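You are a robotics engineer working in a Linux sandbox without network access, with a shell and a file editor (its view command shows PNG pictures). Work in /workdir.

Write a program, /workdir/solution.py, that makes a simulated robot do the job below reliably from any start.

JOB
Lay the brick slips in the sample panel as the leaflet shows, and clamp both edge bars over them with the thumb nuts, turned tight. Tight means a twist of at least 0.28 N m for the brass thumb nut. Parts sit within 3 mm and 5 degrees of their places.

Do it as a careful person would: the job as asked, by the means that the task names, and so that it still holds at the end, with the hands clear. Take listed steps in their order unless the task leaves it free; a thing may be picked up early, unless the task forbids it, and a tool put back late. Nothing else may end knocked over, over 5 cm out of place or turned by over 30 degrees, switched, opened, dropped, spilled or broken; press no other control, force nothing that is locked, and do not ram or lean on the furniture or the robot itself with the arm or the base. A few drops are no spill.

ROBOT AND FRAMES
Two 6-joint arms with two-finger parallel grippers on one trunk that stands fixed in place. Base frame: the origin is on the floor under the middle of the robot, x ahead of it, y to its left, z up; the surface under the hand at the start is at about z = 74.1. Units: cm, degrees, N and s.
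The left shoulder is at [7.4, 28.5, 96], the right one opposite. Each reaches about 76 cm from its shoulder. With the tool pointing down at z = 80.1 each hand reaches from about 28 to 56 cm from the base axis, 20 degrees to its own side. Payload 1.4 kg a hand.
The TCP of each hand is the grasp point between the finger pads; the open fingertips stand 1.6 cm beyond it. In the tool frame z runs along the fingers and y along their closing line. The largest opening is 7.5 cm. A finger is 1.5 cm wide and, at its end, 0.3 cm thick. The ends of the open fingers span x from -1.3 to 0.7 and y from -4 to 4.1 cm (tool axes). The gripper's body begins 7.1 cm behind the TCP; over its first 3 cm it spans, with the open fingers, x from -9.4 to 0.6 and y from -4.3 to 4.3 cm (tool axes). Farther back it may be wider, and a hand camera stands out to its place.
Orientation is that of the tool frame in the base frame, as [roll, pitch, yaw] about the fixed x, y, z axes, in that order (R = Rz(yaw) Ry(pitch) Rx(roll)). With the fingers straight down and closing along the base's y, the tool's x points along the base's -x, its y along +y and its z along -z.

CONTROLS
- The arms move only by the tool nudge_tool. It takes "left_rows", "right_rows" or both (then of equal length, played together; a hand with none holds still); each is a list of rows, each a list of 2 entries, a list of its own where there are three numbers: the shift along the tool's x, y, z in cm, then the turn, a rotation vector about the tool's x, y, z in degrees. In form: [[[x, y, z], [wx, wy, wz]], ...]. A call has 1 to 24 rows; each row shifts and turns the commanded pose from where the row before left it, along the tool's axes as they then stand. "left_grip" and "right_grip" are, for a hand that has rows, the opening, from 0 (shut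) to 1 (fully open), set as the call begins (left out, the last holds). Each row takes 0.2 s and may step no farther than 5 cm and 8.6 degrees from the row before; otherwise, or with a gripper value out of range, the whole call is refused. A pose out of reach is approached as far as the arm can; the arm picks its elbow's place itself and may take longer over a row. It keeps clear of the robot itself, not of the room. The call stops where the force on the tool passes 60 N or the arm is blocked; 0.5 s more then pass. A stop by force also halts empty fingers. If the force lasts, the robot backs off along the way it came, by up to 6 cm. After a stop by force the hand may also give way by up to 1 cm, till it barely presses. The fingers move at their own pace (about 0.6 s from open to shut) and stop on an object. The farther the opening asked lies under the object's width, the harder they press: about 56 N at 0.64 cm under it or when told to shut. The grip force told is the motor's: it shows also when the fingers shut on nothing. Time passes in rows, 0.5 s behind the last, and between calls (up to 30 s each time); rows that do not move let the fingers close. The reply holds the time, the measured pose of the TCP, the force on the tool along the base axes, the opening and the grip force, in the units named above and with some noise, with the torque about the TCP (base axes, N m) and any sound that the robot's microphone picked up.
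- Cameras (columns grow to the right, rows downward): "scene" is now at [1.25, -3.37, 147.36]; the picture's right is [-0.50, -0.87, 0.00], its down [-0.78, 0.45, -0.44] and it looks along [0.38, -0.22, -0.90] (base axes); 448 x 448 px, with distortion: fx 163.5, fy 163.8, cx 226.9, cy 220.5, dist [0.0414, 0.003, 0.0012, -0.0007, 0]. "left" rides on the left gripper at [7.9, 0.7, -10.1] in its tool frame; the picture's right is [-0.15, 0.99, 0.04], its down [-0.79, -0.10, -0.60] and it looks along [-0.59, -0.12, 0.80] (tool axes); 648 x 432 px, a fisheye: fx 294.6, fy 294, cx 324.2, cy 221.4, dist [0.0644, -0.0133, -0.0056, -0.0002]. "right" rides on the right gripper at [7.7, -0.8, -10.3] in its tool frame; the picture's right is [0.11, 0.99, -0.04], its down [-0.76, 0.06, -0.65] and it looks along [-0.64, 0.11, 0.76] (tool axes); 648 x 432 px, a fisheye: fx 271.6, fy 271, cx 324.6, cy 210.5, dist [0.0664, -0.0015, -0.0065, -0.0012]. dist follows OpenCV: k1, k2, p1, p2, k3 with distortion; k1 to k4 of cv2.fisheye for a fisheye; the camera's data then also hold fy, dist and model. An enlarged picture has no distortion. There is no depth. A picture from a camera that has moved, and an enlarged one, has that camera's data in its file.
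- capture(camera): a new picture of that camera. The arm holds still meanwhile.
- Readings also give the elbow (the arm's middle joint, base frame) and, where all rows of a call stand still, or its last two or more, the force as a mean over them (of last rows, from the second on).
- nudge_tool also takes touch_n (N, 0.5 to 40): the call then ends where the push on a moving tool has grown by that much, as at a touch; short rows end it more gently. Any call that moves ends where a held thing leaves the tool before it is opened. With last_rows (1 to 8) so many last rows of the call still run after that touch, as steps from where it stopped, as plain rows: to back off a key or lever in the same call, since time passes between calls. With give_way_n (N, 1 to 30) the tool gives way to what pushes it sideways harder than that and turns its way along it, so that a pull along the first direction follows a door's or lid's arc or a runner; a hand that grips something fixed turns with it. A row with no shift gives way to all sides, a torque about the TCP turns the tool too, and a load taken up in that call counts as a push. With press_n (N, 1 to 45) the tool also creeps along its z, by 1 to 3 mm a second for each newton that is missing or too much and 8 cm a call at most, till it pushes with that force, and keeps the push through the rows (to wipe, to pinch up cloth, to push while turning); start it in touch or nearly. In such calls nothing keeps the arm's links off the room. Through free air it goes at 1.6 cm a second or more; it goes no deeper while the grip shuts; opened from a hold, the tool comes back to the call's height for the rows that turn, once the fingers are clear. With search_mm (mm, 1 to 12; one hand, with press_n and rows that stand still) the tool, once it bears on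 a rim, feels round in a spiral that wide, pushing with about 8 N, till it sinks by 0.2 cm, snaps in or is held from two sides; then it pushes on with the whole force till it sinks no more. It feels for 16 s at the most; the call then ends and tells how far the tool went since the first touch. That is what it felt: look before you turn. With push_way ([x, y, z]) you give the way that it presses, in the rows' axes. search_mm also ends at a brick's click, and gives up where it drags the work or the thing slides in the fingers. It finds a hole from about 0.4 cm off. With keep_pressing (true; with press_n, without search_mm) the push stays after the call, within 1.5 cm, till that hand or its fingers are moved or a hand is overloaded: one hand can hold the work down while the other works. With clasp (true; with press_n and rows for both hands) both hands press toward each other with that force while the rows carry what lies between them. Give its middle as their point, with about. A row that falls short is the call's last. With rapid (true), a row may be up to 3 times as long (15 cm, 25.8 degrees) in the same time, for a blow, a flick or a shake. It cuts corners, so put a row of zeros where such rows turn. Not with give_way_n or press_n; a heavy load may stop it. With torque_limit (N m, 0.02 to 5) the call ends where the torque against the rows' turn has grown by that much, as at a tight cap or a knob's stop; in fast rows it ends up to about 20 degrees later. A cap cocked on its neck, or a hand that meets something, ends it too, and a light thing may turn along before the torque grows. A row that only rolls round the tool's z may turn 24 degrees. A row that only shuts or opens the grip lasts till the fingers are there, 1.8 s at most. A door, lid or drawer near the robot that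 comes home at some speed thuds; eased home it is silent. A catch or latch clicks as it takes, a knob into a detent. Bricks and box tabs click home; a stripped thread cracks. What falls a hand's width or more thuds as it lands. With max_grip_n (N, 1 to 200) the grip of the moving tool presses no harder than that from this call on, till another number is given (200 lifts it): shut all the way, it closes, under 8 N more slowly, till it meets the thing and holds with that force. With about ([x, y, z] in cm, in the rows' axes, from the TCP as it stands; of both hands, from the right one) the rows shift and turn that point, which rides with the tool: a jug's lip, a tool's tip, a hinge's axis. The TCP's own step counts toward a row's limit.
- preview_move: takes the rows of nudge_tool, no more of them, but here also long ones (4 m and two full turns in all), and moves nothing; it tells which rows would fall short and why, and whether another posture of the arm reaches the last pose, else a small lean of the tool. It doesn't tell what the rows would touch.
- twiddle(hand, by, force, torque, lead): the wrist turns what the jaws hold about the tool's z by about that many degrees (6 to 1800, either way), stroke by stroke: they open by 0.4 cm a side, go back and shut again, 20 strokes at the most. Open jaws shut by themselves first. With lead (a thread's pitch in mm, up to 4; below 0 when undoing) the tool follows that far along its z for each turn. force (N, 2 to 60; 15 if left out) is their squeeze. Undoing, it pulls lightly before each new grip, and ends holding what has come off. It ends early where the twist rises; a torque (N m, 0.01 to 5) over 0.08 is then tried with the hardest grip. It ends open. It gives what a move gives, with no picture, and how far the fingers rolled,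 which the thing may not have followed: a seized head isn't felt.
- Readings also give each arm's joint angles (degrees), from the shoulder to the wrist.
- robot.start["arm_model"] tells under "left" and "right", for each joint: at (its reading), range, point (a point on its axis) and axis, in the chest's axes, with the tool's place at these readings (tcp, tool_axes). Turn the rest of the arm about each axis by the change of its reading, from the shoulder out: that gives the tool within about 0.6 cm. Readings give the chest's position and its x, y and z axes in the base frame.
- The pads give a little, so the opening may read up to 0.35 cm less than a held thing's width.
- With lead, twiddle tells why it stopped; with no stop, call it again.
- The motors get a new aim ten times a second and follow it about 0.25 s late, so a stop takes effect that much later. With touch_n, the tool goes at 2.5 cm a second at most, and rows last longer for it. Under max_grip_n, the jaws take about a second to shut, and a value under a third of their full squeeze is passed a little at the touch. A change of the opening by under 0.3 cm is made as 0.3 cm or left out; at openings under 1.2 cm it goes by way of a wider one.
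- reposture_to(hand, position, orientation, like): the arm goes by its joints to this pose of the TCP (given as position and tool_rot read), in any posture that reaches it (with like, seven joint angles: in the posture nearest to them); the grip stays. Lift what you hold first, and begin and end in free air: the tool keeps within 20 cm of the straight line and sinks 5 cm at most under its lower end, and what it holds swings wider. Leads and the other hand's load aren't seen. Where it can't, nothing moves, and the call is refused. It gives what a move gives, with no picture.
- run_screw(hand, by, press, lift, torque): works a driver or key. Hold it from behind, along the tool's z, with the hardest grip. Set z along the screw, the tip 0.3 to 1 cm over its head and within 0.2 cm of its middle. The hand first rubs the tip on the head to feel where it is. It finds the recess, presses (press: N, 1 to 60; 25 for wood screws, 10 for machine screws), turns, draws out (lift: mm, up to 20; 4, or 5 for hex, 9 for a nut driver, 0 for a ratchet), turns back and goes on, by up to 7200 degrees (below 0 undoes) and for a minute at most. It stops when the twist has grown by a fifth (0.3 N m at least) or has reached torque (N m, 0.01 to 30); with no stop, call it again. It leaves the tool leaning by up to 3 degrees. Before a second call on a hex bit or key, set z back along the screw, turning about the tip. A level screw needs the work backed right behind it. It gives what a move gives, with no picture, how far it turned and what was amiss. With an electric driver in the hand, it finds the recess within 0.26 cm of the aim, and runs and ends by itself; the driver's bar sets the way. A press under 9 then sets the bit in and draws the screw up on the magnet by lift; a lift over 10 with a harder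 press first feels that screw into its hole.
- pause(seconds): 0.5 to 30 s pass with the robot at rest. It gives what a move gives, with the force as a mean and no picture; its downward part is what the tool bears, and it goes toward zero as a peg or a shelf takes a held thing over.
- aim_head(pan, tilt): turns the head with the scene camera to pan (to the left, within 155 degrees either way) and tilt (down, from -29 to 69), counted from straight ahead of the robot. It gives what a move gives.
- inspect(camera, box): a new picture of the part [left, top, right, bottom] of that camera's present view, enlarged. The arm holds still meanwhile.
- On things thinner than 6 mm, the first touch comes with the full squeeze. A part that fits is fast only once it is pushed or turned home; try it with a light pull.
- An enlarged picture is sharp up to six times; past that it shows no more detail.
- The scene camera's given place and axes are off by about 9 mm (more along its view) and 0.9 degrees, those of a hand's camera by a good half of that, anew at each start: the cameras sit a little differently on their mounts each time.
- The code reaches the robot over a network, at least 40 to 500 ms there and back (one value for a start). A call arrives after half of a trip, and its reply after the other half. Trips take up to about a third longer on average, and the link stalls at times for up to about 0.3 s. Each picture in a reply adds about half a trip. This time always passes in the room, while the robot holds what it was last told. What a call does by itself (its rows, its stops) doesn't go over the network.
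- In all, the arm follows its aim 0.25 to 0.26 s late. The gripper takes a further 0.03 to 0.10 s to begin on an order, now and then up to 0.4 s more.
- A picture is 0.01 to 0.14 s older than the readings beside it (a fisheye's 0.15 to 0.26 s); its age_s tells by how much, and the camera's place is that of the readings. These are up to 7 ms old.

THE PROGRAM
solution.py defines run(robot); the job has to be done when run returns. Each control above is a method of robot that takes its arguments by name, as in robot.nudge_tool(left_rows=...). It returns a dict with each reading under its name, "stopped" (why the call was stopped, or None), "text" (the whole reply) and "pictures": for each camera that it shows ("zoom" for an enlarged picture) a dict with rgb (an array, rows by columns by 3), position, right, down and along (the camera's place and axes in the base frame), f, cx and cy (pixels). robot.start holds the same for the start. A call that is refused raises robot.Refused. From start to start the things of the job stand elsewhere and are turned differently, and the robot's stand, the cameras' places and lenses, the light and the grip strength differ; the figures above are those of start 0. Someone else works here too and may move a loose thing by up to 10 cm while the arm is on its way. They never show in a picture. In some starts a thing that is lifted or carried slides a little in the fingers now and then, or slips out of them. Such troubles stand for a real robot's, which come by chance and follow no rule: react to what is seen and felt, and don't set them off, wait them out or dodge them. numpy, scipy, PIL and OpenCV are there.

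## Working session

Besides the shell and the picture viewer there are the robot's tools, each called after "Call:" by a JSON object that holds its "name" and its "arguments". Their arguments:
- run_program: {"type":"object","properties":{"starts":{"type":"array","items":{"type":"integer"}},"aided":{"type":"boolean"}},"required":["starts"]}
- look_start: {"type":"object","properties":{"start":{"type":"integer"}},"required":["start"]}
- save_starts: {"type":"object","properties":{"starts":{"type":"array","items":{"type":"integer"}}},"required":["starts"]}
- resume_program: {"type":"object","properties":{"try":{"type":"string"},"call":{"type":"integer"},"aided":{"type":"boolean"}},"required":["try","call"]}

Start 0 reads:
t: 0.0
left_position: [27.23, 3.02, 96.15]
left_tool_rot: [-179.9, 0.5, 179.8]
left_force: [-0.6, 1.1, -0.7]
left_wrist_torque: [0.01, 0.03, 0.01]
left_opening: 7.5
left_gripper_force: 0.0
left_joint angles: [46.6, 21.8, 0.0, 82.6, 75.2, 90.3, 46.5]
left_elbow: [14.11, 21.4, 120.5]
right_position: [21.34, -51.48, 95.97]
right_tool_rot: [-179.3, -0.3, 179.6]
right_force: [0.3, -0.2, -0.1]
right_wrist_torque: [0.0, 0.0, 0.01]
right_opening: 7.5
right_gripper_force: 0.0
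right_joint angles: [-47.0, 4.2, 0.0, 104.8, 70.6, 90.7, -46.7]
right_elbow: [8.71, -32.89, 122.3]
chest position: [-0.01, 0.01, 96.0]
chest axes: [[1.0, -0.0004, 0.0], [0.0004, 1.0, 0.0], [0.0, 0.0, 1.0]]
head pan, tilt: [-29.9, 64.0]
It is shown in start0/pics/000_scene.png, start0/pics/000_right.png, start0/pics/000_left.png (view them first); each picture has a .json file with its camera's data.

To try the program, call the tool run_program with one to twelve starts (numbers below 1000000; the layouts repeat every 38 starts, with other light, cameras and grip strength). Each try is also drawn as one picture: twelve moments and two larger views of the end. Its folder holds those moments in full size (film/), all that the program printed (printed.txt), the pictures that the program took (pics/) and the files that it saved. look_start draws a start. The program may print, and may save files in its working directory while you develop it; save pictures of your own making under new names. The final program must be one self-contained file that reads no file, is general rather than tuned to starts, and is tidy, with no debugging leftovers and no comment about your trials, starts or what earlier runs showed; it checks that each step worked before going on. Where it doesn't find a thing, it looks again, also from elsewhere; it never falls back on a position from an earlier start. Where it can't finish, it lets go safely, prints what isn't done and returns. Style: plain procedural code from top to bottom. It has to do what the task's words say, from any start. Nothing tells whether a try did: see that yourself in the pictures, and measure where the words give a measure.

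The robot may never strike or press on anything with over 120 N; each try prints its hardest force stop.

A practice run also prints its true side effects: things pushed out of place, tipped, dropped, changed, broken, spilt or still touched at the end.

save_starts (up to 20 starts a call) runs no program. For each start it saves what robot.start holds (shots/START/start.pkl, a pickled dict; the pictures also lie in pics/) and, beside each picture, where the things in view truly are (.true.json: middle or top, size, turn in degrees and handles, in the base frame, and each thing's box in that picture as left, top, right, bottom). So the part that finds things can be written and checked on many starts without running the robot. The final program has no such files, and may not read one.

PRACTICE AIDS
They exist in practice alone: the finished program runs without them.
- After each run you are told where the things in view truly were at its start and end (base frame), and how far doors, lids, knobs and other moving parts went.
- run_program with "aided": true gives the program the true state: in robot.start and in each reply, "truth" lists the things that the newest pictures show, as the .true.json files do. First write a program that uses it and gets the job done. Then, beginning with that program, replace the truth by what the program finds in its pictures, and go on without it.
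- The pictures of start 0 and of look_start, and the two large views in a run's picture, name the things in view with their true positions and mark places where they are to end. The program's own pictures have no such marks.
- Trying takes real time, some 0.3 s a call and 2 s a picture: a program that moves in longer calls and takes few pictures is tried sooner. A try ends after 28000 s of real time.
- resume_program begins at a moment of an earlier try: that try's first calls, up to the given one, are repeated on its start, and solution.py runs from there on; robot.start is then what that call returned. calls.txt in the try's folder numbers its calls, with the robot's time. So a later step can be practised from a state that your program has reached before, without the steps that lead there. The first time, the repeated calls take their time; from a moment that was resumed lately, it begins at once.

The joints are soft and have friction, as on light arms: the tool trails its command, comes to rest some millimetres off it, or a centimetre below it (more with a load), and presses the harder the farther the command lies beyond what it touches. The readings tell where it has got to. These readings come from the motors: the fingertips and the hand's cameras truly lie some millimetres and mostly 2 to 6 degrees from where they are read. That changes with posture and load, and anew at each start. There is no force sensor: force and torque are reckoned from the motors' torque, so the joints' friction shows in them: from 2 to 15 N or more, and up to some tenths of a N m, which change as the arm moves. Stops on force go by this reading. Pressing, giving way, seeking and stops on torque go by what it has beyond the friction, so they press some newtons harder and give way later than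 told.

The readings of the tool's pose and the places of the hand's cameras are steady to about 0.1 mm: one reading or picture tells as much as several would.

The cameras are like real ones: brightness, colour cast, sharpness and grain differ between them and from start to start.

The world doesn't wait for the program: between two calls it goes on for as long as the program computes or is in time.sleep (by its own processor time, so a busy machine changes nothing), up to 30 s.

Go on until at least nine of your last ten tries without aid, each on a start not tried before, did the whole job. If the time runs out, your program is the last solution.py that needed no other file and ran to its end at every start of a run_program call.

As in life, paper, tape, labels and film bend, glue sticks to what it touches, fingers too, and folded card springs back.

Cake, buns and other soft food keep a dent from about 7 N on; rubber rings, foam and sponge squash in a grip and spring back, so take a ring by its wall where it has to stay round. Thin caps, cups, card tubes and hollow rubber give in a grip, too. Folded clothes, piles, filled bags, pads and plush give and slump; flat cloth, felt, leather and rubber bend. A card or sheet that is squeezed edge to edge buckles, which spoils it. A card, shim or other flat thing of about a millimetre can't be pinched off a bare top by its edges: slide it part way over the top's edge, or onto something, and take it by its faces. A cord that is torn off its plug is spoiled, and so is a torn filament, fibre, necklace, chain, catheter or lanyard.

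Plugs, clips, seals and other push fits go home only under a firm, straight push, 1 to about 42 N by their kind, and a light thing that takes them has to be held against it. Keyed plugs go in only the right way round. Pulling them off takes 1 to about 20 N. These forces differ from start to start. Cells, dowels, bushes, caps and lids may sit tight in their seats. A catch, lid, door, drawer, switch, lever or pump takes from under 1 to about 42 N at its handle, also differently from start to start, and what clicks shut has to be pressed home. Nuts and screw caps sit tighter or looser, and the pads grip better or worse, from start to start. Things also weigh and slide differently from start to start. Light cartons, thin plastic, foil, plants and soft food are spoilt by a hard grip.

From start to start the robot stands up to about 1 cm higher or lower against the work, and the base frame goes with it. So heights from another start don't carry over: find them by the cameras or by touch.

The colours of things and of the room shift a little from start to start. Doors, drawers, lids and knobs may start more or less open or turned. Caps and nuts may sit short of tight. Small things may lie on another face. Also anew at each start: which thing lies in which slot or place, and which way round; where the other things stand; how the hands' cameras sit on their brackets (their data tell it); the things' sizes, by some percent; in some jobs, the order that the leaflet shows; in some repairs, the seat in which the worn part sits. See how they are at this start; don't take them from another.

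```bash
cd /workdir; ls -laR . | head -50; for f in start0/pics/*.json; do echo $f; cat $f; echo; done; nproc; python3 -V
```

```text
.:
total 16
drwxr-xr-x  4 agent agent 4096 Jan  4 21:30 .
drwxr-xr-x 22 root  root  4096 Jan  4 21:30 ..
drwxr-xr-x  2 agent agent 4096 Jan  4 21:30 pics
drwxr-xr-x  3 agent agent 4096 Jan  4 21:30 start0

./pics:
total 8
drwxr-xr-x 2 agent agent 4096 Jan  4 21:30 .
drwxr-xr-x 4 agent agent 4096 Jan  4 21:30 ..

./start0:
total 12
drwxr-xr-x 3 agent agent 4096 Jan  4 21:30 .
drwxr-xr-x 4 agent agent 4096 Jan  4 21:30 ..
drwxr-xr-x 2 agent agent 4096 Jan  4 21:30 pics

./start0/pics:
total 1092
drwxr-xr-x 2 agent agent   4096 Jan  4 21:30 .
drwxr-xr-x 3 agent agent   4096 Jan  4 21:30 ..
-rw-r--r-- 1 agent agent    275 Jan  1  1970 000_left.json
-rw-r--r-- 1 agent agent 421133 Jan  1  1970 000_left.png
-rw-r--r-- 1 agent agent    275 Jan  1  1970 000_right.json
-rw-r--r-- 1 agent agent 388562 Jan  1  1970 000_right.png
-rw-r--r-- 1 agent agent    273 Jan  1  1970 000_scene.json
-rw-r--r-- 1 agent agent 283382 Jan  1  1970 000_scene.png
start0/pics/000_left.json
{"position": [19.36, 3.82, 106.38], "right": [0.1579, 0.9867, -0.0387], "down": [0.7847, -0.1016, 0.6114], "along": [0.5994, -0.1268, -0.7903], "f": 294.6, "cx": 324.2, "cy": 221.4, "fy": 294.0, "dist": [0.0644, -0.0133, -0.0056, -0.0002], "model": "fisheye", "age_s": 0.193}
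start0/pics/000_right.json
{"position": [13.61, -52.14, 106.32], "right": [-0.1058, 0.9938, 0.0325], "down": [0.7648, 0.0604, 0.6414], "along": [0.6355, 0.0927, -0.7666], "f": 271.6, "cx": 324.6, "cy": 210.5, "fy": 271.0, "dist": [0.0664, -0.0015, -0.0065, -0.0012], "model": "fisheye", "age_s": 0.222}
start0/pics/000_scene.json
{"position": [1.25, -3.37, 147.36], "right": [-0.4993, -0.8664, 0.0], "down": [-0.7787, 0.4488, -0.4384], "along": [0.3798, -0.2189, -0.8988], "f": 163.5, "cx": 226.9, "cy": 220.5, "fy": 163.8, "dist": [0.0414, 0.003, 0.0012, -0.0007, 0], "model": "radial", "age_s": 0.023}
2
Python 3.13.15
```

View /workdir/start0/pics/000_scene.png

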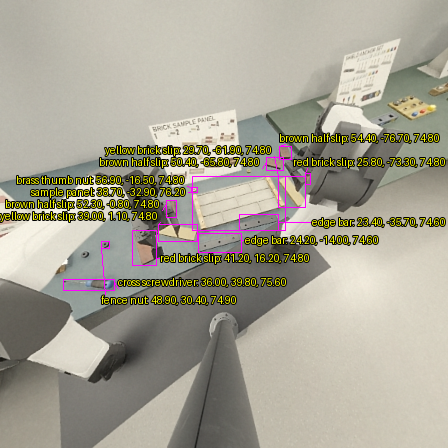

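View /workdir/start0/pics/000_right.png

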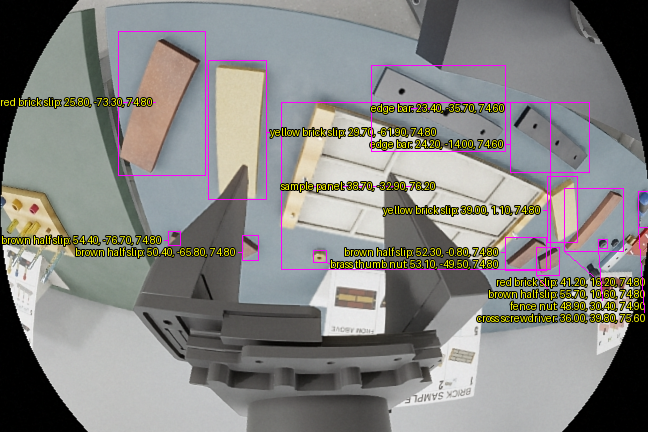

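View /workdir/start0/pics/000_left.png

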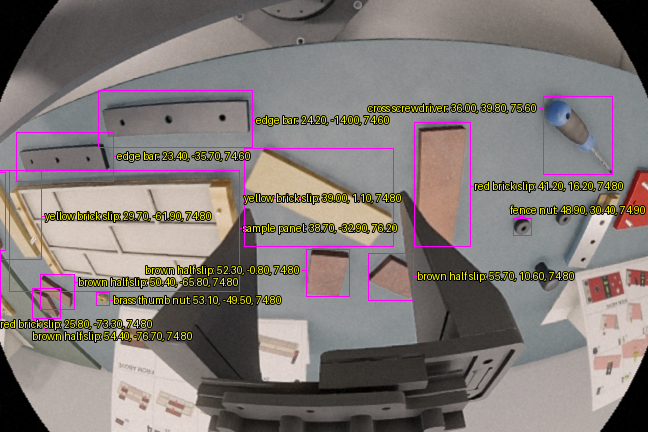

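Call:
{"name": "save_starts", "arguments": {"starts": [0,1,2,3,4,5,6,7,8,9,10,11,12,13,14,15,16,17,18,19]}}

```text
shots/0: start.pkl, pics/000_scene.true.json, pics/000_right.true.json, pics/000_left.true.json
shots/1: start.pkl, pics/000_scene.true.json, pics/000_right.true.json, pics/000_left.true.json
shots/2: start.pkl, pics/000_scene.true.json, pics/000_right.true.json, pics/000_left.true.json
shots/3: start.pkl, pics/000_scene.true.json, pics/000_right.true.json, pics/000_left.true.json
shots/4: start.pkl, pics/000_scene.true.json, pics/000_right.true.json, pics/000_left.true.json
shots/5: start.pkl, pics/000_scene.true.json, pics/000_right.true.json, pics/000_left.true.json
shots/6: start.pkl, pics/000_scene.true.json, pics/000_right.true.json, pics/000_left.true.json
shots/7: start.pkl, pics/000_scene.true.json, pics/000_right.true.json, pics/000_left.true.json
shots/8: start.pkl, pics/000_scene.true.json, pics/000_right.true.json, pics/000_left.true.json
shots/9: start.pkl, pics/000_scene.true.json, pics/000_right.true.json, pics/000_left.true.json
shots/10: start.pkl, pics/000_scene.true.json, pics/000_right.true.json, pics/000_left.true.json
shots/11: start.pkl, pics/000_scene.true.json, pics/000_right.true.json, pics/000_left.true.json
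shots/12: start.pkl, pics/000_scene.true.json, pics/000_right.true.json, pics/000_left.true.json
shots/13: start.pkl, pics/000_scene.true.json, pics/000_right.true.json, pics/000_left.true.json
shots/14: start.pkl, pics/000_scene.true.json, pics/000_right.true.json, pics/000_left.true.json
shots/15: start.pkl, pics/000_scene.true.json, pics/000_right.true.json, pics/000_left.true.json
shots/16: start.pkl, pics/000_scene.true.json, pics/000_right.true.json, pics/000_left.true.json
shots/17: start.pkl, pics/000_scene.true.json, pics/000_right.true.json, pics/000_left.true.json
shots/18: start.pkl, pics/000_scene.true.json, pics/000_right.true.json, pics/000_left.true.json
shots/19: start.pkl, pics/000_scene.true.json, pics/000_right.true.json, pics/000_left.true.json
```

Call:
{"name": "look_start", "arguments": {"start": 1}}

```text
t: 0.0
left_position: [32.24, 8.2, 96.65]
left_tool_rot: [-179.4, 0.0, 179.8]
left_force: [0.5, -0.3, 1.1]
left_wrist_torque: [-0.01, 0.01, -0.02]
left_opening: 7.49
left_gripper_force: 0.0
left_joint angles: [35.2, 22.8, 0.0, 80.2, 76.6, 89.5, 35.0]
left_elbow: [15.99, 22.9, 120.29]
right_position: [36.26, -23.49, 96.54]
right_tool_rot: [179.5, 0.2, 179.9]
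right_force: [0.1, 0.3, 0.5]
right_wrist_torque: [-0.03, -0.01, 0.0]
right_opening: 7.49
right_gripper_force: 0.0
right_joint angles: [10.4, 17.4, 0.0, 87.7, 74.5, 89.6, 10.5]
right_elbow: [15.71, -28.19, 121.21]
chest position: [-0.0, -0.01, 95.99]
chest axes: [[1.0, 0.0, 0.0], [0.0, 1.0, 0.0], [0.0, 0.0, 1.0]]
head pan, tilt: [-8.8, 62.0]
pictures: runs/002_start1/pics/000_scene.png, runs/002_start1/pics/000_right.png, runs/002_start1/pics/000_left.png
```

```bash
cd /workdir; cat shots/0/pics/000_scene.true.json; echo; cat shots/0/pics/000_right.true.json; echo; python3 -c "
import pickle
d=pickle.load(open('shots/0/start.pkl','rb'))
for k,v in d.items():
    if k!='pictures': print(k, repr(v))
print({k:{a:(b if a!='rgb' else b.shape) for a,b in v.items()} for k,v in d['pictures'].items()})
"; pip list 2>/dev/null; free -g
```

```text
{"time_s": 0.0, "things": [{"name": "sample panel", "centre": [38.7, -32.9, 76.2], "size": [43.6, 20.1, 4.2], "yaw": -103.0, "tilt": 0, "foot_top_z": [74.1, 78.3], "box": [192, 176, 285, 230]}, {"name": "yellow brick slip", "centre": [39.0, 1.1, 74.8], "size": [18.7, 5.5, 1.4], "yaw": -132.0, "tilt": 0, "foot_top_z": [74.1, 75.5], "box": [158, 224, 197, 241]}, {"name": "yellow brick slip", "centre": [29.7, -61.9, 74.8], "size": [18.7, 5.5, 1.4], "yaw": -6.0, "tilt": 0, "foot_top_z": [74.1, 75.5], "box": [278, 176, 305, 207]}, {"name": "red brick slip", "centre": [41.2, 16.2, 74.8], "size": [18.7, 5.5, 1.4], "yaw": 177.0, "tilt": 0, "foot_top_z": [74.1, 75.5], "box": [132, 230, 156, 265]}, {"name": "red brick slip", "centre": [25.8, -73.3, 74.8], "size": [18.7, 5.5, 1.4], "yaw": 147.0, "tilt": 0, "foot_top_z": [74.1, 75.5], "box": [305, 173, 310, 184]}, {"name": "brown half slip", "centre": [52.3, -0.8, 74.8], "size": [8.9, 5.5, 1.4], "yaw":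 161.0, "tilt": 0, "foot_top_z": [74.1, 75.5], "box": [166, 200, 176, 217]}, {"name": "brown half slip", "centre": [55.7, 10.6, 74.8], "size": [8.9, 5.5, 1.4], "yaw": 46.0, "tilt": 0, "foot_top_z": [74.1, 75.5]}, {"name": "brown half slip", "centre": [54.4, -76.7, 74.8], "size": [8.9, 5.5, 1.4], "yaw": -28.0, "tilt": 0, "foot_top_z": [74.1, 75.5], "box": [279, 146, 291, 159]}, {"name": "brown half slip", "centre": [50.4, -65.8, 74.8], "size": [8.9, 5.5, 1.4], "yaw": -140.0, "tilt": 0, "foot_top_z": [74.1, 75.5], "box": [266, 157, 283, 170]}, {"name": "edge bar", "centre": [24.2, -14.0, 74.6], "size": [3.7, 19.3, 1.0], "yaw": -14.0, "tilt": 0, "foot_top_z": [74.1, 75.1], "box": [198, 233, 241, 252]}, {"name": "edge bar", "centre": [23.4, -35.7, 74.6], "size": [3.7, 19.3, 1.0], "yaw": -15.0, "tilt": 0, "foot_top_z": [74.1, 75.1], "box": [239, 214, 278, 230]}, {"name": "brass thumb nut", "centre": [53.1, -49.5, 74.8], "size": [2.5, 2.5, 1.4], "yaw": 83.0, "tilt": 0, "foot_top_z": [74.1, 75.5]}, {"name": "brass thumb nut", "centre": [56.9, -16.5, 74.8], "size": [2.5, 2.5, 1.4], "yaw": 111.0, "tilt": 0, "foot_top_z": [74.1, 75.5], "box": [191, 187, 197, 192]}, {"name": "fence nut", "centre": [48.9, 30.4, 74.9], "size": [2.7, 2.7, 1.5], "yaw": -96.0, "tilt": 0, "foot_top_z": [74.1, 75.6], "box": [101, 241, 109, 248]}, {"name": "cross screwdriver", "centre": [36.0, 39.8, 75.6], "size": [20.1, 3.3, 3.0], "yaw": 55.0, "tilt": 0, "foot_top_z": [74.1, 77.1], "handles": [[32.8, 35.3, 75.6]], "box": [63, 279, 114, 290]}]}
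{"time_s": 0.0, "things": [{"name": "sample panel", "centre": [38.7, -32.9, 76.2], "size": [43.6, 20.1, 4.2], "yaw": -103.0, "tilt": 0, "foot_top_z": [74.1, 78.3], "box": [281, 102, 550, 269]}, {"name": "yellow brick slip", "centre": [39.0, 1.1, 74.8], "size": [18.7, 5.5, 1.4], "yaw": -132.0, "tilt": 0, "foot_top_z": [74.1, 75.5], "box": [547, 176, 577, 242]}, {"name": "yellow brick slip", "centre": [29.7, -61.9, 74.8], "size": [18.7, 5.5, 1.4], "yaw": -6.0, "tilt": 0, "foot_top_z": [74.1, 75.5], "box": [208, 60, 266, 199]}, {"name": "red brick slip", "centre": [41.2, 16.2, 74.8], "size": [18.7, 5.5, 1.4], "yaw": 177.0, "tilt": 0, "foot_top_z": [74.1, 75.5], "box": [564, 188, 623, 251]}, {"name": "red brick slip", "centre": [25.8, -73.3, 74.8], "size": [18.7, 5.5, 1.4], "yaw": 147.0, "tilt": 0, "foot_top_z": [74.1, 75.5], "box": [118, 31, 205, 175]}, {"name": "brown half slip", "centre": [52.3, -0.8, 74.8], "size": [8.9, 5.5, 1.4], "yaw": 161.0, "tilt": 0, "foot_top_z": [74.1, 75.5], "box": [505, 237, 546, 270]}, {"name": "brown half slip", "centre": [55.7, 10.6, 74.8], "size": [8.9, 5.5, 1.4], "yaw": 46.0, "tilt": 0, "foot_top_z": [74.1, 75.5], "box": [536, 247, 559, 275]}, {"name": "brown half slip", "centre": [54.4, -76.7, 74.8], "size": [8.9, 5.5, 1.4], "yaw": -28.0, "tilt": 0, "foot_top_z": [74.1, 75.5], "box": [168, 231, 180, 245]}, {"name": "brown half slip", "centre": [50.4, -65.8, 74.8], "size": [8.9, 5.5, 1.4], "yaw": -140.0, "tilt": 0, "foot_top_z": [74.1, 75.5], "box": [242, 235, 258, 260]}, {"name": "edge bar", "centre": [24.2, -14.0, 74.6], "size": [3.7, 19.3, 1.0], "yaw": -14.0, "tilt": 0, "foot_top_z": [74.1, 75.1], "box": [510, 102, 589, 172]}, {"name": "edge bar", "centre": [23.4, -35.7, 74.6], "size": [3.7, 19.3, 1.0], "yaw": -15.0, "tilt": 0, "foot_top_z":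 [74.1, 75.1], "box": [371, 65, 505, 151]}, {"name": "brass thumb nut", "centre": [53.1, -49.5, 74.8], "size": [2.5, 2.5, 1.4], "yaw": 83.0, "tilt": 0, "foot_top_z": [74.1, 75.5], "box": [313, 250, 326, 262]}, {"name": "brass thumb nut", "centre": [56.9, -16.5, 74.8], "size": [2.5, 2.5, 1.4], "yaw": 111.0, "tilt": 0, "foot_top_z": [74.1, 75.5]}, {"name": "fence nut", "centre": [48.9, 30.4, 74.9], "size": [2.7, 2.7, 1.5], "yaw": -96.0, "tilt": 0, "foot_top_z": [74.1, 75.6], "box": [598, 239, 607, 248]}, {"name": "cross screwdriver", "centre": [36.0, 39.8, 75.6], "size": [20.1, 3.3, 3.0], "yaw": 55.0, "tilt": 0, "foot_top_z": [74.1, 77.1], "handles": [[32.8, 35.3, 75.6]], "box": [638, 191, 650, 227]}]}
stopped None
text 't: 0.0\nleft_position: [27.23, 3.02, 96.15]\nleft_tool_rot: [-179.9, 0.5, 179.8]\nleft_force: [-0.6, 1.1, -0.7]\nleft_wrist_torque: [0.01, 0.03, 0.01]\nleft_opening: 7.5\nleft_gripper_force: 0.0\nleft_joint angles: [46.6, 21.8, 0.0, 82.6, 75.2, 90.3, 46.5]\nleft_elbow: [14.11, 21.4, 120.5]\nright_position: [21.34, -51.48, 95.97]\nright_tool_rot: [-179.3, -0.3, 179.6]\nright_force: [0.3, -0.2, -0.1]\nright_wrist_torque: [0.0, 0.0, 0.01]\nright_opening: 7.5\nright_gripper_force: 0.0\nright_joint angles: [-47.0, 4.2, 0.0, 104.8, 70.6, 90.7, -46.7]\nright_elbow: [8.71, -32.89, 122.3]\nchest position: [-0.01, 0.01, 96.0]\nchest axes: [[1.0, -0.0004, 0.0], [0.0004, 1.0, 0.0], [0.0, 0.0, 1.0]]\nhead pan, tilt: [-29.9, 64.0]'
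t 0.0
left_position [27.23, 3.02, 96.15]
left_tool_rot [-179.9, 0.5, 179.8]
left_force [-0.6, 1.1, -0.7]
left_wrist_torque [0.01, 0.03, 0.01]
left_opening 7.5
left_gripper_force 0.0
left_joint angles [46.6, 21.8, 0.0, 82.6, 75.2, 90.3, 46.5]
left_elbow [14.11, 21.4, 120.5]
right_position [21.34, -51.48, 95.97]
right_tool_rot [-179.3, -0.3, 179.6]
right_force [0.3, -0.2, -0.1]
right_wrist_torque [0.0, 0.0, 0.01]
right_opening 7.5
right_gripper_force 0.0
right_joint angles [-47.0, 4.2, 0.0, 104.8, 70.6, 90.7, -46.7]
right_elbow [8.71, -32.89, 122.3]
chest position [-0.01, 0.01, 96.0]
chest axes [[1.0, -0.0004, 0.0], [0.0004, 1.0, 0.0], [0.0, 0.0, 1.0]]
head pan, tilt [-29.9, 64.0]
arm_model {'left': {'at': [46.62, 21.84, 0.0, 82.57, 75.19, 90.27, 46.47], 'range': [[-148.0, 173.0], [-88.0, 118.0], [0.0, 0.0], [2.0, 175.0], [-88.0, 88.0], [2.0, 178.0], [-118.0, 118.0]], 'point': [[6.0, 30.0, -4.09], [7.37, 28.54, 0.0], [7.37, 28.54, 0.0], [14.12, 21.41, 24.51], [31.44, 3.07, 24.22], [34.19, 0.17, 16.85], [31.51, 3.03, 13.29]], 'axis': [[0.0, 0.0, -1.0], [0.7268, 0.6868, 0.0], [0.0, 0.0, 0.0], [0.7268, 0.6868, 0.0], [0.7268, 0.6868, 0.0], [0.6868, -0.7268, 0.007], [-0.0083, 0.0019, 1.0]], 'slides': [False, False, False, False, False, False, False], 'tcp': [27.22, 3.02, 0.16], 'tool_axes': [[-1.0, 0.0026, -0.0083], [0.0027, 1.0, -0.0018], [0.0083, -0.0019, -1.0]]}, 'right': {'at': [-47.03, 4.25, 0.0, 104.83, 70.6, 90.67, -46.69], 'range': [[-148.0, 173.0], [-88.0, 118.0], [0.0, 0.0], [2.0, 175.0], [-88.0, 88.0], [2.0, 178.0], [-118.0, 118.0]], 'point': [[6.0, -30.0, -4.09], [7.37, -31.46, 0.0], [7.37, -31.46, 0.0], [8.7, -32.89, 26.33], [25.82, -51.27, 23.99], [28.53, -54.19, 16.61], [25.83, -51.35, 13.06]], 'axis': [[0.0, 0.0, 1.0], [0.7317, 0.6816, 0.0], [0.0, 0.0, 0.0], [0.7317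, 0.6816, 0.0], [0.7317, 0.6816, 0.0], [-0.6816, 0.7317, -0.0057], [-0.0047, -0.0121, -0.9999]], 'slides': [False, False, False, False, False, False, False], 'tcp': [21.36, -51.48, -0.02], 'tool_axes': [[-1.0, 0.0061, 0.0046], [0.006, 0.9999, -0.0122], [-0.0047, -0.0121, -0.9999]]}}
{'scene': {'position': array([  1.25,  -3.37, 147.36]), 'right': array([-0.4993, -0.8664,  0.    ]), 'down': array([-0.7787,  0.4488, -0.4384]), 'along': array([ 0.3798, -0.2189, -0.8988]), 'f': 163.5, 'cx': 226.9, 'cy': 220.5, 'fy': 163.8, 'dist': array([ 0.0414,  0.003 ,  0.0012, -0.0007,  0.    ]), 'model': 'radial', 'age_s': 0.023, 'rgb': (448, 448, 3)}, 'right': {'position': array([ 13.61, -52.14, 106.32]), 'right': array([-0.1058,  0.9938,  0.0325]), 'down': array([0.7648, 0.0604, 0.6414]), 'along': array([ 0.6355,  0.0927, -0.7666]), 'f': 271.6, 'cx': 324.6, 'cy': 210.5, 'fy': 271.0, 'dist': array([ 0.0664, -0.0015, -0.0065, -0.0012]), 'model': 'fisheye', 'age_s': 0.222, 'rgb': (432, 648, 3)}, 'left': {'position': array([ 19.36,   3.82, 106.38]), 'right': array([ 0.1579,  0.9867, -0.0387]), 'down': array([ 0.7847, -0.1016,  0.6114]), 'along': array([ 0.5994, -0.1268, -0.7903]), 'f': 294.6, 'cx': 324.2, 'cy': 221.4, 'fy': 294.0, 'dist': array([ 0.0644, -0.0133, -0.0056, -0.0002]), 'model': 'fisheye', 'age_s': 0.193, 'rgb': (432, 648, 3)}}
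               total        used        free      shared  buff/cache   available
Mem:               3           0           3           0           0           3
Swap:              0           0           0
```

View /workdir/runs/002_start1/pics/000_scene.png

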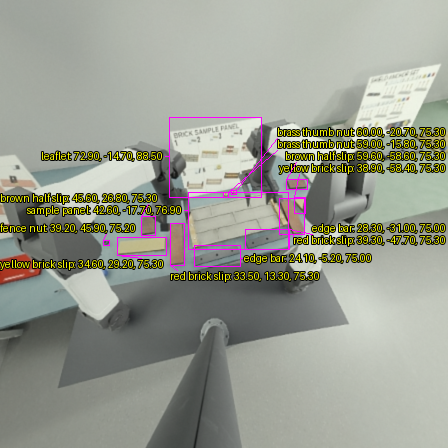

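View /workdir/runs/002_start1/pics/000_right.png

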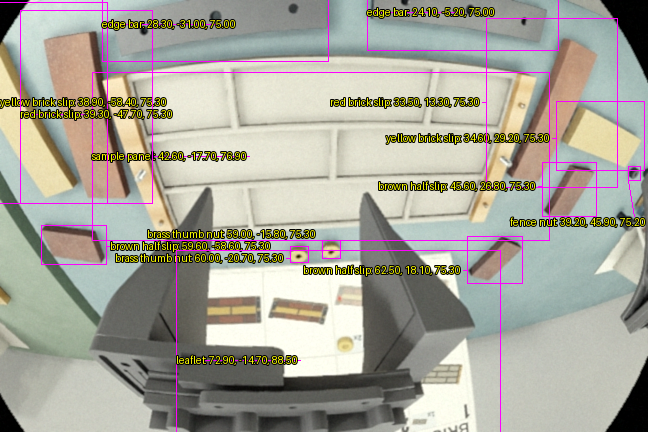

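Call:
{"name": "save_starts", "arguments": {"starts": [20,21,22,23,24,25,26,27,28,29,30,31,32,33,34,35,36,37,38,39]}}

```text
shots/20: start.pkl, pics/000_scene.true.json, pics/000_right.true.json, pics/000_left.true.json
shots/21: start.pkl, pics/000_scene.true.json, pics/000_right.true.json, pics/000_left.true.json
shots/22: start.pkl, pics/000_scene.true.json, pics/000_right.true.json, pics/000_left.true.json
shots/23: start.pkl, pics/000_scene.true.json, pics/000_right.true.json, pics/000_left.true.json
shots/24: start.pkl, pics/000_scene.true.json, pics/000_right.true.json, pics/000_left.true.json
shots/25: start.pkl, pics/000_scene.true.json, pics/000_right.true.json, pics/000_left.true.json
shots/26: start.pkl, pics/000_scene.true.json, pics/000_right.true.json, pics/000_left.true.json
shots/27: start.pkl, pics/000_scene.true.json, pics/000_right.true.json, pics/000_left.true.json
shots/28: start.pkl, pics/000_scene.true.json, pics/000_right.true.json, pics/000_left.true.json
shots/29: start.pkl, pics/000_scene.true.json, pics/000_right.true.json, pics/000_left.true.json
shots/30: start.pkl, pics/000_scene.true.json, pics/000_right.true.json, pics/000_left.true.json
shots/31: start.pkl, pics/000_scene.true.json, pics/000_right.true.json, pics/000_left.true.json
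shots/32: start.pkl, pics/000_scene.true.json, pics/000_right.true.json, pics/000_left.true.json
shots/33: start.pkl, pics/000_scene.true.json, pics/000_right.true.json, pics/000_left.true.json
shots/34: start.pkl, pics/000_scene.true.json, pics/000_right.true.json, pics/000_left.true.json
shots/35: start.pkl, pics/000_scene.true.json, pics/000_right.true.json, pics/000_left.true.json
shots/36: start.pkl, pics/000_scene.true.json, pics/000_right.true.json, pics/000_left.true.json
shots/37: start.pkl, pics/000_scene.true.json, pics/000_right.true.json, pics/000_left.true.json
shots/38: start.pkl, pics/000_scene.true.json, pics/000_right.true.json, pics/000_left.true.json
shots/39: start.pkl, pics/000_scene.true.json, pics/000_right.true.json, pics/000_left.true.json
```

```bash
cd /workdir; mkdir -p tools; cat > tools/truth.py <<'E'
import json,glob
def truth(s):
    T={}
    for c in ('scene','left','right'):
        for t in json.load(open(f'/workdir/shots/{s}/pics/000_{c}.true.json'))['things']:
            T[(t['name'],tuple(t.get('centre',t.get('top'))))]=t
    return list(T.values())
E
cd tools; python3 -c "
from truth import *
for s in range(40):
    print('--',s)
    T=truth(s)
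    for n in ['sample panel','leaflet','yellow brick slip','red brick slip','brown half slip','edge bar','brass thumb nut']:
        L=[t for t in T if t['name']==n]
        if L: print('  ',n[:8],L[0]['size'],L[0]['foot_top_z'],[(t['centre'][:2],t['yaw'])+((t['tilt'],) if t['tilt'] else ()) for t in L])
    print('   other',[(t['name'],t['centre'][:2]) for t in T if t['name'] not in ['sample panel','leaflet','yellow brick slip','red brick slip','brown half slip','edge bar','brass thumb nut']])
" > ../layouts.txt; head -130 ../layouts.txt; python3 -c "import cv2,scipy,numpy;print(cv2.__version__,scipy.__version__,numpy.__version__)"; python3 -c "import matplotlib"; python3 -c "import torch"; python3 -c "import mujoco"; which gcc g++
```

```text
-- 0
   sample p [43.6, 20.1, 4.2] [74.1, 78.3] [([38.7, -32.9], -103.0)]
   yellow b [18.7, 5.5, 1.4] [74.1, 75.5] [([39.0, 1.1], -132.0), ([29.7, -61.9], -6.0)]
   red bric [18.7, 5.5, 1.4] [74.1, 75.5] [([41.2, 16.2], 177.0), ([25.8, -73.3], 147.0)]
   brown ha [8.9, 5.5, 1.4] [74.1, 75.5] [([52.3, -0.8], 161.0), ([55.7, 10.6], 46.0), ([54.4, -76.7], -28.0), ([50.4, -65.8], -140.0)]
   edge bar [3.7, 19.3, 1.0] [74.1, 75.1] [([24.2, -14.0], -14.0), ([23.4, -35.7], -15.0)]
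   brass th [2.5, 2.5, 1.4] [74.1, 75.5] [([53.1, -49.5], 83.0), ([56.9, -16.5], 111.0)]
   other [('fence nut', [48.9, 30.4]), ('cross screwdriver', [36.0, 39.8])]
-- 1
   sample p [48.7, 22.4, 4.7] [74.5, 79.2] [([42.6, -17.7], -84.0)]
   leaflet [44.5, 20.4, 28.1] [74.5, 102.6] [([72.9, -14.7], -84.0)]
   yellow b [20.9, 6.1, 1.6] [74.5, 76.1] [([34.6, 29.2], 86.0), ([38.9, -58.4], 16.0)]
   red bric [20.9, 6.1, 1.6] [74.5, 76.1] [([33.5, 13.3], -1.0), ([39.3, -47.7], -1.0)]
   brown ha [9.9, 6.1, 1.6] [74.5, 76.1] [([45.6, 26.8], -179.0), ([62.5, 18.1], -18.0), ([71.1, -43.7], 169.0), ([59.6, -58.6], 84.0)]
   edge bar [4.1, 21.5, 1.1] [74.5, 75.6] [([24.1, -5.2], 6.0), ([28.3, -31.0], 8.0)]
   brass th [2.8, 2.8, 1.6] [74.5, 76.1] [([59.0, -15.8], 70.0), ([60.0, -20.7], 54.0)]
   other [('fence nut', [39.2, 45.9])]
-- 2
   sample p [43.1, 19.9, 4.2] [73.2, 77.4] [([45.0, -18.7], -89.0)]
   yellow b [18.5, 5.4, 1.4] [73.2, 74.6] [([40.2, 14.2], 173.0), ([36.8, -59.9], 164.0)]
   red bric [18.5, 5.4, 1.4] [73.2, 74.6] [([36.8, -47.9], -29.0), ([45.6, 27.0], -24.0)]
   brown ha [8.8, 5.4, 1.4] [73.2, 74.6] [([72.3, 5.1], -22.0), ([64.4, 19.4], -70.0), ([71.0, -46.7], 23.0), ([59.1, -58.7], -75.0)]
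   edge bar [3.6, 19.1, 1.0] [73.2, 74.1] [([28.7, -2.4], -6.0), ([29.2, -26.2], 1.0)]
   brass th [2.5, 2.5, 1.4] [73.2, 74.6] [([56.1, 7.8], -63.0), ([54.1, -48.7], 7.0)]
   other [('fence nut', [52.4, 43.5]), ('cross screwdriver', [44.0, 60.8]), ('handle knob', [58.4, 43.0])]
-- 3
   sample p [46.5, 21.4, 4.5] [73.6, 78.1] [([38.4, -14.8], -95.0)]
   leaflet [40.3, 18.5, 25.5] [73.6, 99.1] [([68.6, -17.3], -95.0)]
   yellow b [20.0, 5.9, 1.5] [73.6, 75.1] [([33.3, 24.9], -7.0), ([28.5, -45.0], 8.0)]
   red bric [20.0, 5.9, 1.5] [73.6, 75.1] [([34.3, 15.9], -12.0), ([29.4, -61.2], 142.0)]
   brown ha [9.5, 5.9, 1.5] [73.6, 75.1] [([57.2, 7.5], -113.0), ([34.4, 36.2], -109.0), ([59.3, -42.6], 7.0), ([52.2, -57.6], -150.0)]
   edge bar [3.9, 20.6, 1.0] [73.6, 74.6] [([24.8, -1.5], -5.0), ([21.9, -25.5], -5.0)]
   brass th [2.7, 2.7, 1.5] [73.6, 75.1] [([52.1, 17.8], -47.0), ([36.4, -50.8], 133.0)]
   other [('fence nut', [46.3, 46.8])]
-- 4
   sample p [47.8, 22.0, 4.7] [73.0, 77.7] [([35.6, -31.4], -94.0)]
   yellow b [20.5, 6.0, 1.6] [73.0, 74.6] [([32.1, -61.7], -180.0), ([36.1, -1.8], 174.0)]
   red bric [20.5, 6.0, 1.6] [73.0, 74.6] [([34.1, 8.9], -13.0), ([24.2, -72.4], -14.0)]
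   brown ha [9.7, 6.0, 1.6] [73.0, 74.6] [([32.0, 20.7], 0.0), ([56.2, -0.3], -159.0), ([56.2, -58.5], -3.0), ([44.9, -74.1], -41.0)]
   edge bar [4.0, 21.2, 1.1] [73.0, 74.1] [([20.6, -16.6], -7.0), ([18.9, -44.3], -9.0)]
   brass th [2.8, 2.8, 1.6] [73.0, 74.6] [([56.6, -12.2], 17.0), ([46.2, -63.6], 5.0)]
   other [('fence nut', [45.8, 29.6])]
-- 5
   sample p [46.5, 21.4, 4.5] [73.8, 78.3] [([37.0, -19.5], -95.0)]
   leaflet [39.7, 18.2, 25.1] [73.8, 98.9] [([71.0, -28.6], -89.0)]
   yellow b [20.0, 5.9, 1.5] [73.8, 75.4] [([28.4, -48.4], 174.0), ([32.8, 11.8], 160.0)]
   red bric [20.0, 5.9, 1.5] [73.8, 75.4] [([31.0, 32.5], 106.0), ([25.0, -65.1], -80.0)]
   brown ha [9.5, 5.9, 1.5] [73.8, 75.4] [([46.4, 20.5], 117.0), ([72.1, 1.6], -67.0), ([52.5, -43.1], 94.0), ([55.6, -55.4], 157.0)]
   edge bar [3.9, 20.6, 1.0] [73.8, 74.8] [([22.2, -4.2], 2.0), ([20.0, -28.5], -2.0)]
   brass th [2.7, 2.7, 1.5] [73.8, 75.4] [([54.6, -1.2], -48.0), ([50.0, -29.0], -170.0)]
   other []
-- 6
   sample p [42.3, 19.4, 4.1] [74.8, 78.9] [([37.1, -26.7], -95.0)]
   yellow b [18.1, 5.3, 1.4] [74.8, 76.2] [([45.7, 20.8], -20.0), ([26.5, -54.9], 10.0)]
   red bric [18.1, 5.3, 1.4] [74.8, 76.2] [([28.8, -66.2], 171.0), ([21.7, -39.3], -96.0)]
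   brown ha [8.6, 5.3, 1.4] [74.8, 76.2] [([75.1, -8.8], -128.0), ([43.4, 9.0], -80.0), ([64.9, -66.7], -138.0), ([45.8, -68.7], 3.0)]
   edge bar [3.6, 18.7, 0.9] [74.8, 75.7] [([22.2, -17.3], -4.0), ([29.2, 10.4], -7.0)]
   brass th [2.4, 2.4, 1.4] [74.8, 76.2] [([57.7, -16.1], 34.0), ([59.4, -20.9], 169.0)]
   other []
-- 7
   sample p [48.1, 22.1, 4.7] [74.5, 79.2] [([43.5, -17.2], -91.0)]
   yellow b [20.7, 6.1, 1.6] [74.5, 76.1] [([34.7, 12.3], 177.0), ([36.7, -48.0], -6.0)]
   red bric [20.7, 6.1, 1.6] [74.5, 76.1] [([39.4, 21.4], -174.0), ([34.2, -57.3], -5.0)]
   brown ha [9.8, 6.1, 1.6] [74.5, 76.1] [([59.6, 12.8], -80.0), ([55.1, 30.5], 1.0), ([58.3, -37.6], -96.0), ([66.0, -51.1], -109.0)]
   edge bar [4.0, 21.3, 1.1] [74.5, 75.6] [([28.5, -7.2], 1.0), ([27.9, -30.4], 1.0)]
   brass th [2.8, 2.8, 1.6] [74.5, 76.1] [([57.6, -28.0], 177.0), ([58.8, -0.4], 112.0)]
   other [('fence nut', [48.1, 44.9])]
-- 8
   sample p [42.5, 19.6, 4.1] [73.8, 77.9] [([45.0, -17.1], -78.0)]
   yellow b [18.3, 5.4, 1.4] [73.8, 75.2] [([51.0, -57.0], -10.0), ([43.0, -48.5], 5.0)]
   red bric [18.3, 5.4, 1.4] [73.8, 75.2] [([38.9, 9.3], -161.0), ([32.9, 26.3], -77.0)]
   brown ha [8.7, 5.4, 1.4] [73.8, 75.2] [([59.8, 10.7], -8.0), ([57.2, 25.9], -20.0), ([64.5, -48.3], 122.0), ([70.0, -60.6], 6.0)]
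   edge bar [3.6, 18.8, 0.9] [73.8, 74.7] [([28.8, -9.3], 8.0), ([32.0, -35.5], 8.0)]
   brass th [2.4, 2.4, 1.4] [73.8, 75.2] [([67.0, -29.5], 4.0), ([59.6, -8.0], -83.0)]
   other []
-- 9
   sample p [48.6, 22.4, 4.7] [73.5, 78.2] [([33.7, -26.0], -95.0)]
   leaflet [39.6, 18.2, 25.0] [73.5, 98.5] [([68.6, -30.5], -98.0)]
   yellow b [20.9, 6.1, 1.6] [73.5, 75.1] [([26.9, 21.5], -103.0), ([34.5, 4.3], 168.0)]
   red bric [20.9, 6.1, 1.6] [73.5, 75.1] [([24.3, -74.2], 99.0), ([26.1, -56.7], -12.0)]
   brown ha [9.9, 6.1, 1.6] [73.5, 75.1] [([52.8, 17.8], 90.0), ([36.6, 15.5], 100.0), ([50.3, -47.7], -75.0), ([46.7, -64.8], 120.0)]
   edge bar [4.1, 21.5, 1.1] [73.5, 74.5] [([18.5, -14.1], -5.0), ([16.9, -38.9], -4.0)]
   brass th [2.8, 2.8, 1.6] [73.5, 75.1] [([56.4, -6.1], -13.0), ([51.0, -30.5], -32.0)]
   other [('fence nut', [42.3, 34.7])]
-- 10
   sample p [42.7, 19.7, 4.2] [74.1, 78.3] [([39.5, -21.8], -97.0)]
   leaflet [41.6, 19.1, 26.3] [74.1, 100.4] [([73.3, -29.2], -88.0)]
   yellow b [18.3, 5.4, 1.4] [74.1, 75.5] [([36.7, 7.6], -24.0), ([29.0, -52.8], 2.0)]
   red bric [18.3, 5.4, 1.4] [74.1, 75.5] [([39.1, 21.6], 17.0), ([35.7, -64.5], 150.0)]
   brown ha [8.7, 5.4, 1.4] [74.1, 75.5] [([64.8, -0.9], 143.0), ([60.5, 13.5], 179.0), ([49.3, -55.0], 168.0), ([56.0, -63.6], 63.0)]
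   edge bar [3.6, 18.9, 0.9] [74.1, 75.0] [([24.6, -11.4], -2.0), ([23.1, -35.3], -9.0)]
   brass th [2.5, 2.5, 1.4] [74.1, 75.5] [([59.7, -24.7], 84.0), ([52.8, -21.5], 126.0)]
   other [('fence nut', [47.5, 37.7]), ('fence nut', [50.6, 44.0])]
-- 11
   sample p [46.0, 21.2, 4.5] [73.6, 78.1] [([47.9, -13.1], 95.0)]
   yellow b [19.7, 5.8, 1.5] [73.6, 75.1] [([43.7, 36.0], -169.0), ([51.6, -48.9], -92.0)]
   red bric [19.7, 5.8, 1.5] [73.6, 75.1] [([39.1, 17.7], 10.0), ([41.3, -62.6], 88.0)]
   brown ha [9.4, 5.8, 1.5] [73.6, 75.1] [([55.1, 17.4], 80.0), ([76.2, 23.4], -64.0), ([67.7, -38.8], 163.0), ([68.9, -54.4], 98.0)]
   edge bar [3.9, 20.3, 1.0] [73.6, 74.6] [([31.5, 0.7], 3.0), ([31.6, -23.3], 7.0)]
   brass th [2.6, 2.6, 1.5] [73.6, 75.1] [([65.3, 24.3], 105.0), ([62.5, -15.3], -110.0)]
   other [('fence nut', [47.1, 48.6])]
-- 12
   sample p [48.7, 22.4, 4.7] [74.7, 79.4] [([45.6, -23.0], -91.0)]
   yellow b [20.9, 6.1, 1.6] [74.7, 76.3] [([39.8, 6.3], -1.0), ([35.8, -52.0], -3.0)]
   red bric [20.9, 6.1, 1.6] [74.7, 76.3] [([41.0, 24.9], -3.0), ([34.4, -64.0], 23.0)]
   brown ha [9.9, 6.1, 1.6] [74.7, 76.3] [([63.9, 8.4], -12.0), ([38.9, 15.1], -16.0), ([57.2, -51.5], 179.0), ([61.1, -65.5], 151.0)]
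   edge bar [4.1, 21.5, 1.1] [74.7, 75.8] [([31.0, -10.1], -1.0), ([29.9, -34.6], -1.0)]
   brass th [2.8, 2.8, 1.6] [74.7, 76.3] [([66.8, 1.1], 102.0), ([60.6, -9.5], -25.0)]
   other [('fence nut', [49.6, 38.6]), ('fence nut', [50.3, 44.6])]
-- 13
   sample p [46.6, 21.4, 4.5] [73.7, 78.2] [([37.0, -15.6], -89.0)]
   yellow b [20.0, 5.9, 1.5] [73.7, 75.3] [([30.4, -57.3], -167.0), ([22.0, -29.7], -89.0)]
   red bric [20.0, 5.9, 1.5] [73.7, 75.3] [([33.2, 15.2], -178.0), ([30.9, 23.3], 179.0)]
   brown ha [9.5, 5.9, 1.5] [73.7, 75.3] [([33.6, 33.8], -66.0), ([51.4, 30.1], 95.0), ([60.7, -40.9], 7.0), ([48.5, -56.7], 157.0)]
   edge bar [3.9, 20.6, 1.0] [73.7, 74.7] [([21.8, -5.0], 1.0), ([31.9, -45.1], 88.0)]
   brass th [2.7, 2.7, 1.5] [73.7, 75.3] [([50.0, 11.8], 2.0), ([57.3, -48.1], -123.0)]
   other []
-- 14
   sample p [43.3, 19.9, 4.2] [73.5, 77.7] [([42.4, -9.7], -82.0)]
   yellow b [18.6, 5.5, 1.4] [73.5, 74.9] [([35.8, 39.4], -157.0), ([34.4, -42.2], -1.0)]
   red bric [18.6, 5.5, 1.4] [73.5, 74.9] [([41.4, 22.3], -15.0), ([32.6, -60.5], -78.0)]
   brown ha [8.8, 5.5, 1.4] [73.5, 74.9] [([56.7, 21.8], 90.0), ([55.7, 37.5], 94.0), ([58.4, -44.4], -19.0), ([45.3, -53.3], 123.0)]
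   edge bar [3.6, 19.2, 1.0] [73.5, 74.5] [([25.1, 2.0], -2.0), ([26.8, -20.3], 3.0)]
   brass th [2.5, 2.5, 1.4] [73.5, 74.9] [([47.6, 36.0], 89.0), ([58.2, -31.7], 163.0)]
   other []
-- 15
   sample p [43.9, 20.2, 4.3] [73.3, 77.6] [([45.7, -20.6], 102.0)]
   yellow b [18.8, 5.5, 1.5] [73.3, 74.8] [([41.0, 8.5], 11.0), ([43.7, 18.2], 16.0)]
   red bric [18.8, 5.5, 1.5] [73.3, 74.8] [([39.2, -60.9], -30.0), ([44.0, -48.5], 9.0)]
   brown ha [8.9, 5.5, 1.5] [73.3, 74.8] [([53.9, 29.7], 168.0), ([32.5, 27.6], -85.0), ([72.0, -42.2], -92.0), ([62.7, -53.7], 177.0)]
4.12.0 1.16.1 2.3.5Traceback (most recent call last):
  File "<string>", line 1, in <module>
    import matplotlib
ModuleNotFoundError: No module named 'matplotlib'
Traceback (most recent call last):
  File "<string>", line 1, in <module>
    import torch
ModuleNotFoundError: No module named 'torch'
which: no gcc in (/usr/local/sbin:/usr/local/bin:/usr/sbin:/usr/bin:/sbin:/bin)
which: no g++ in (/usr/local/sbin:/usr/local/bin:/usr/sbin:/usr/bin:/sbin:/bin)
```

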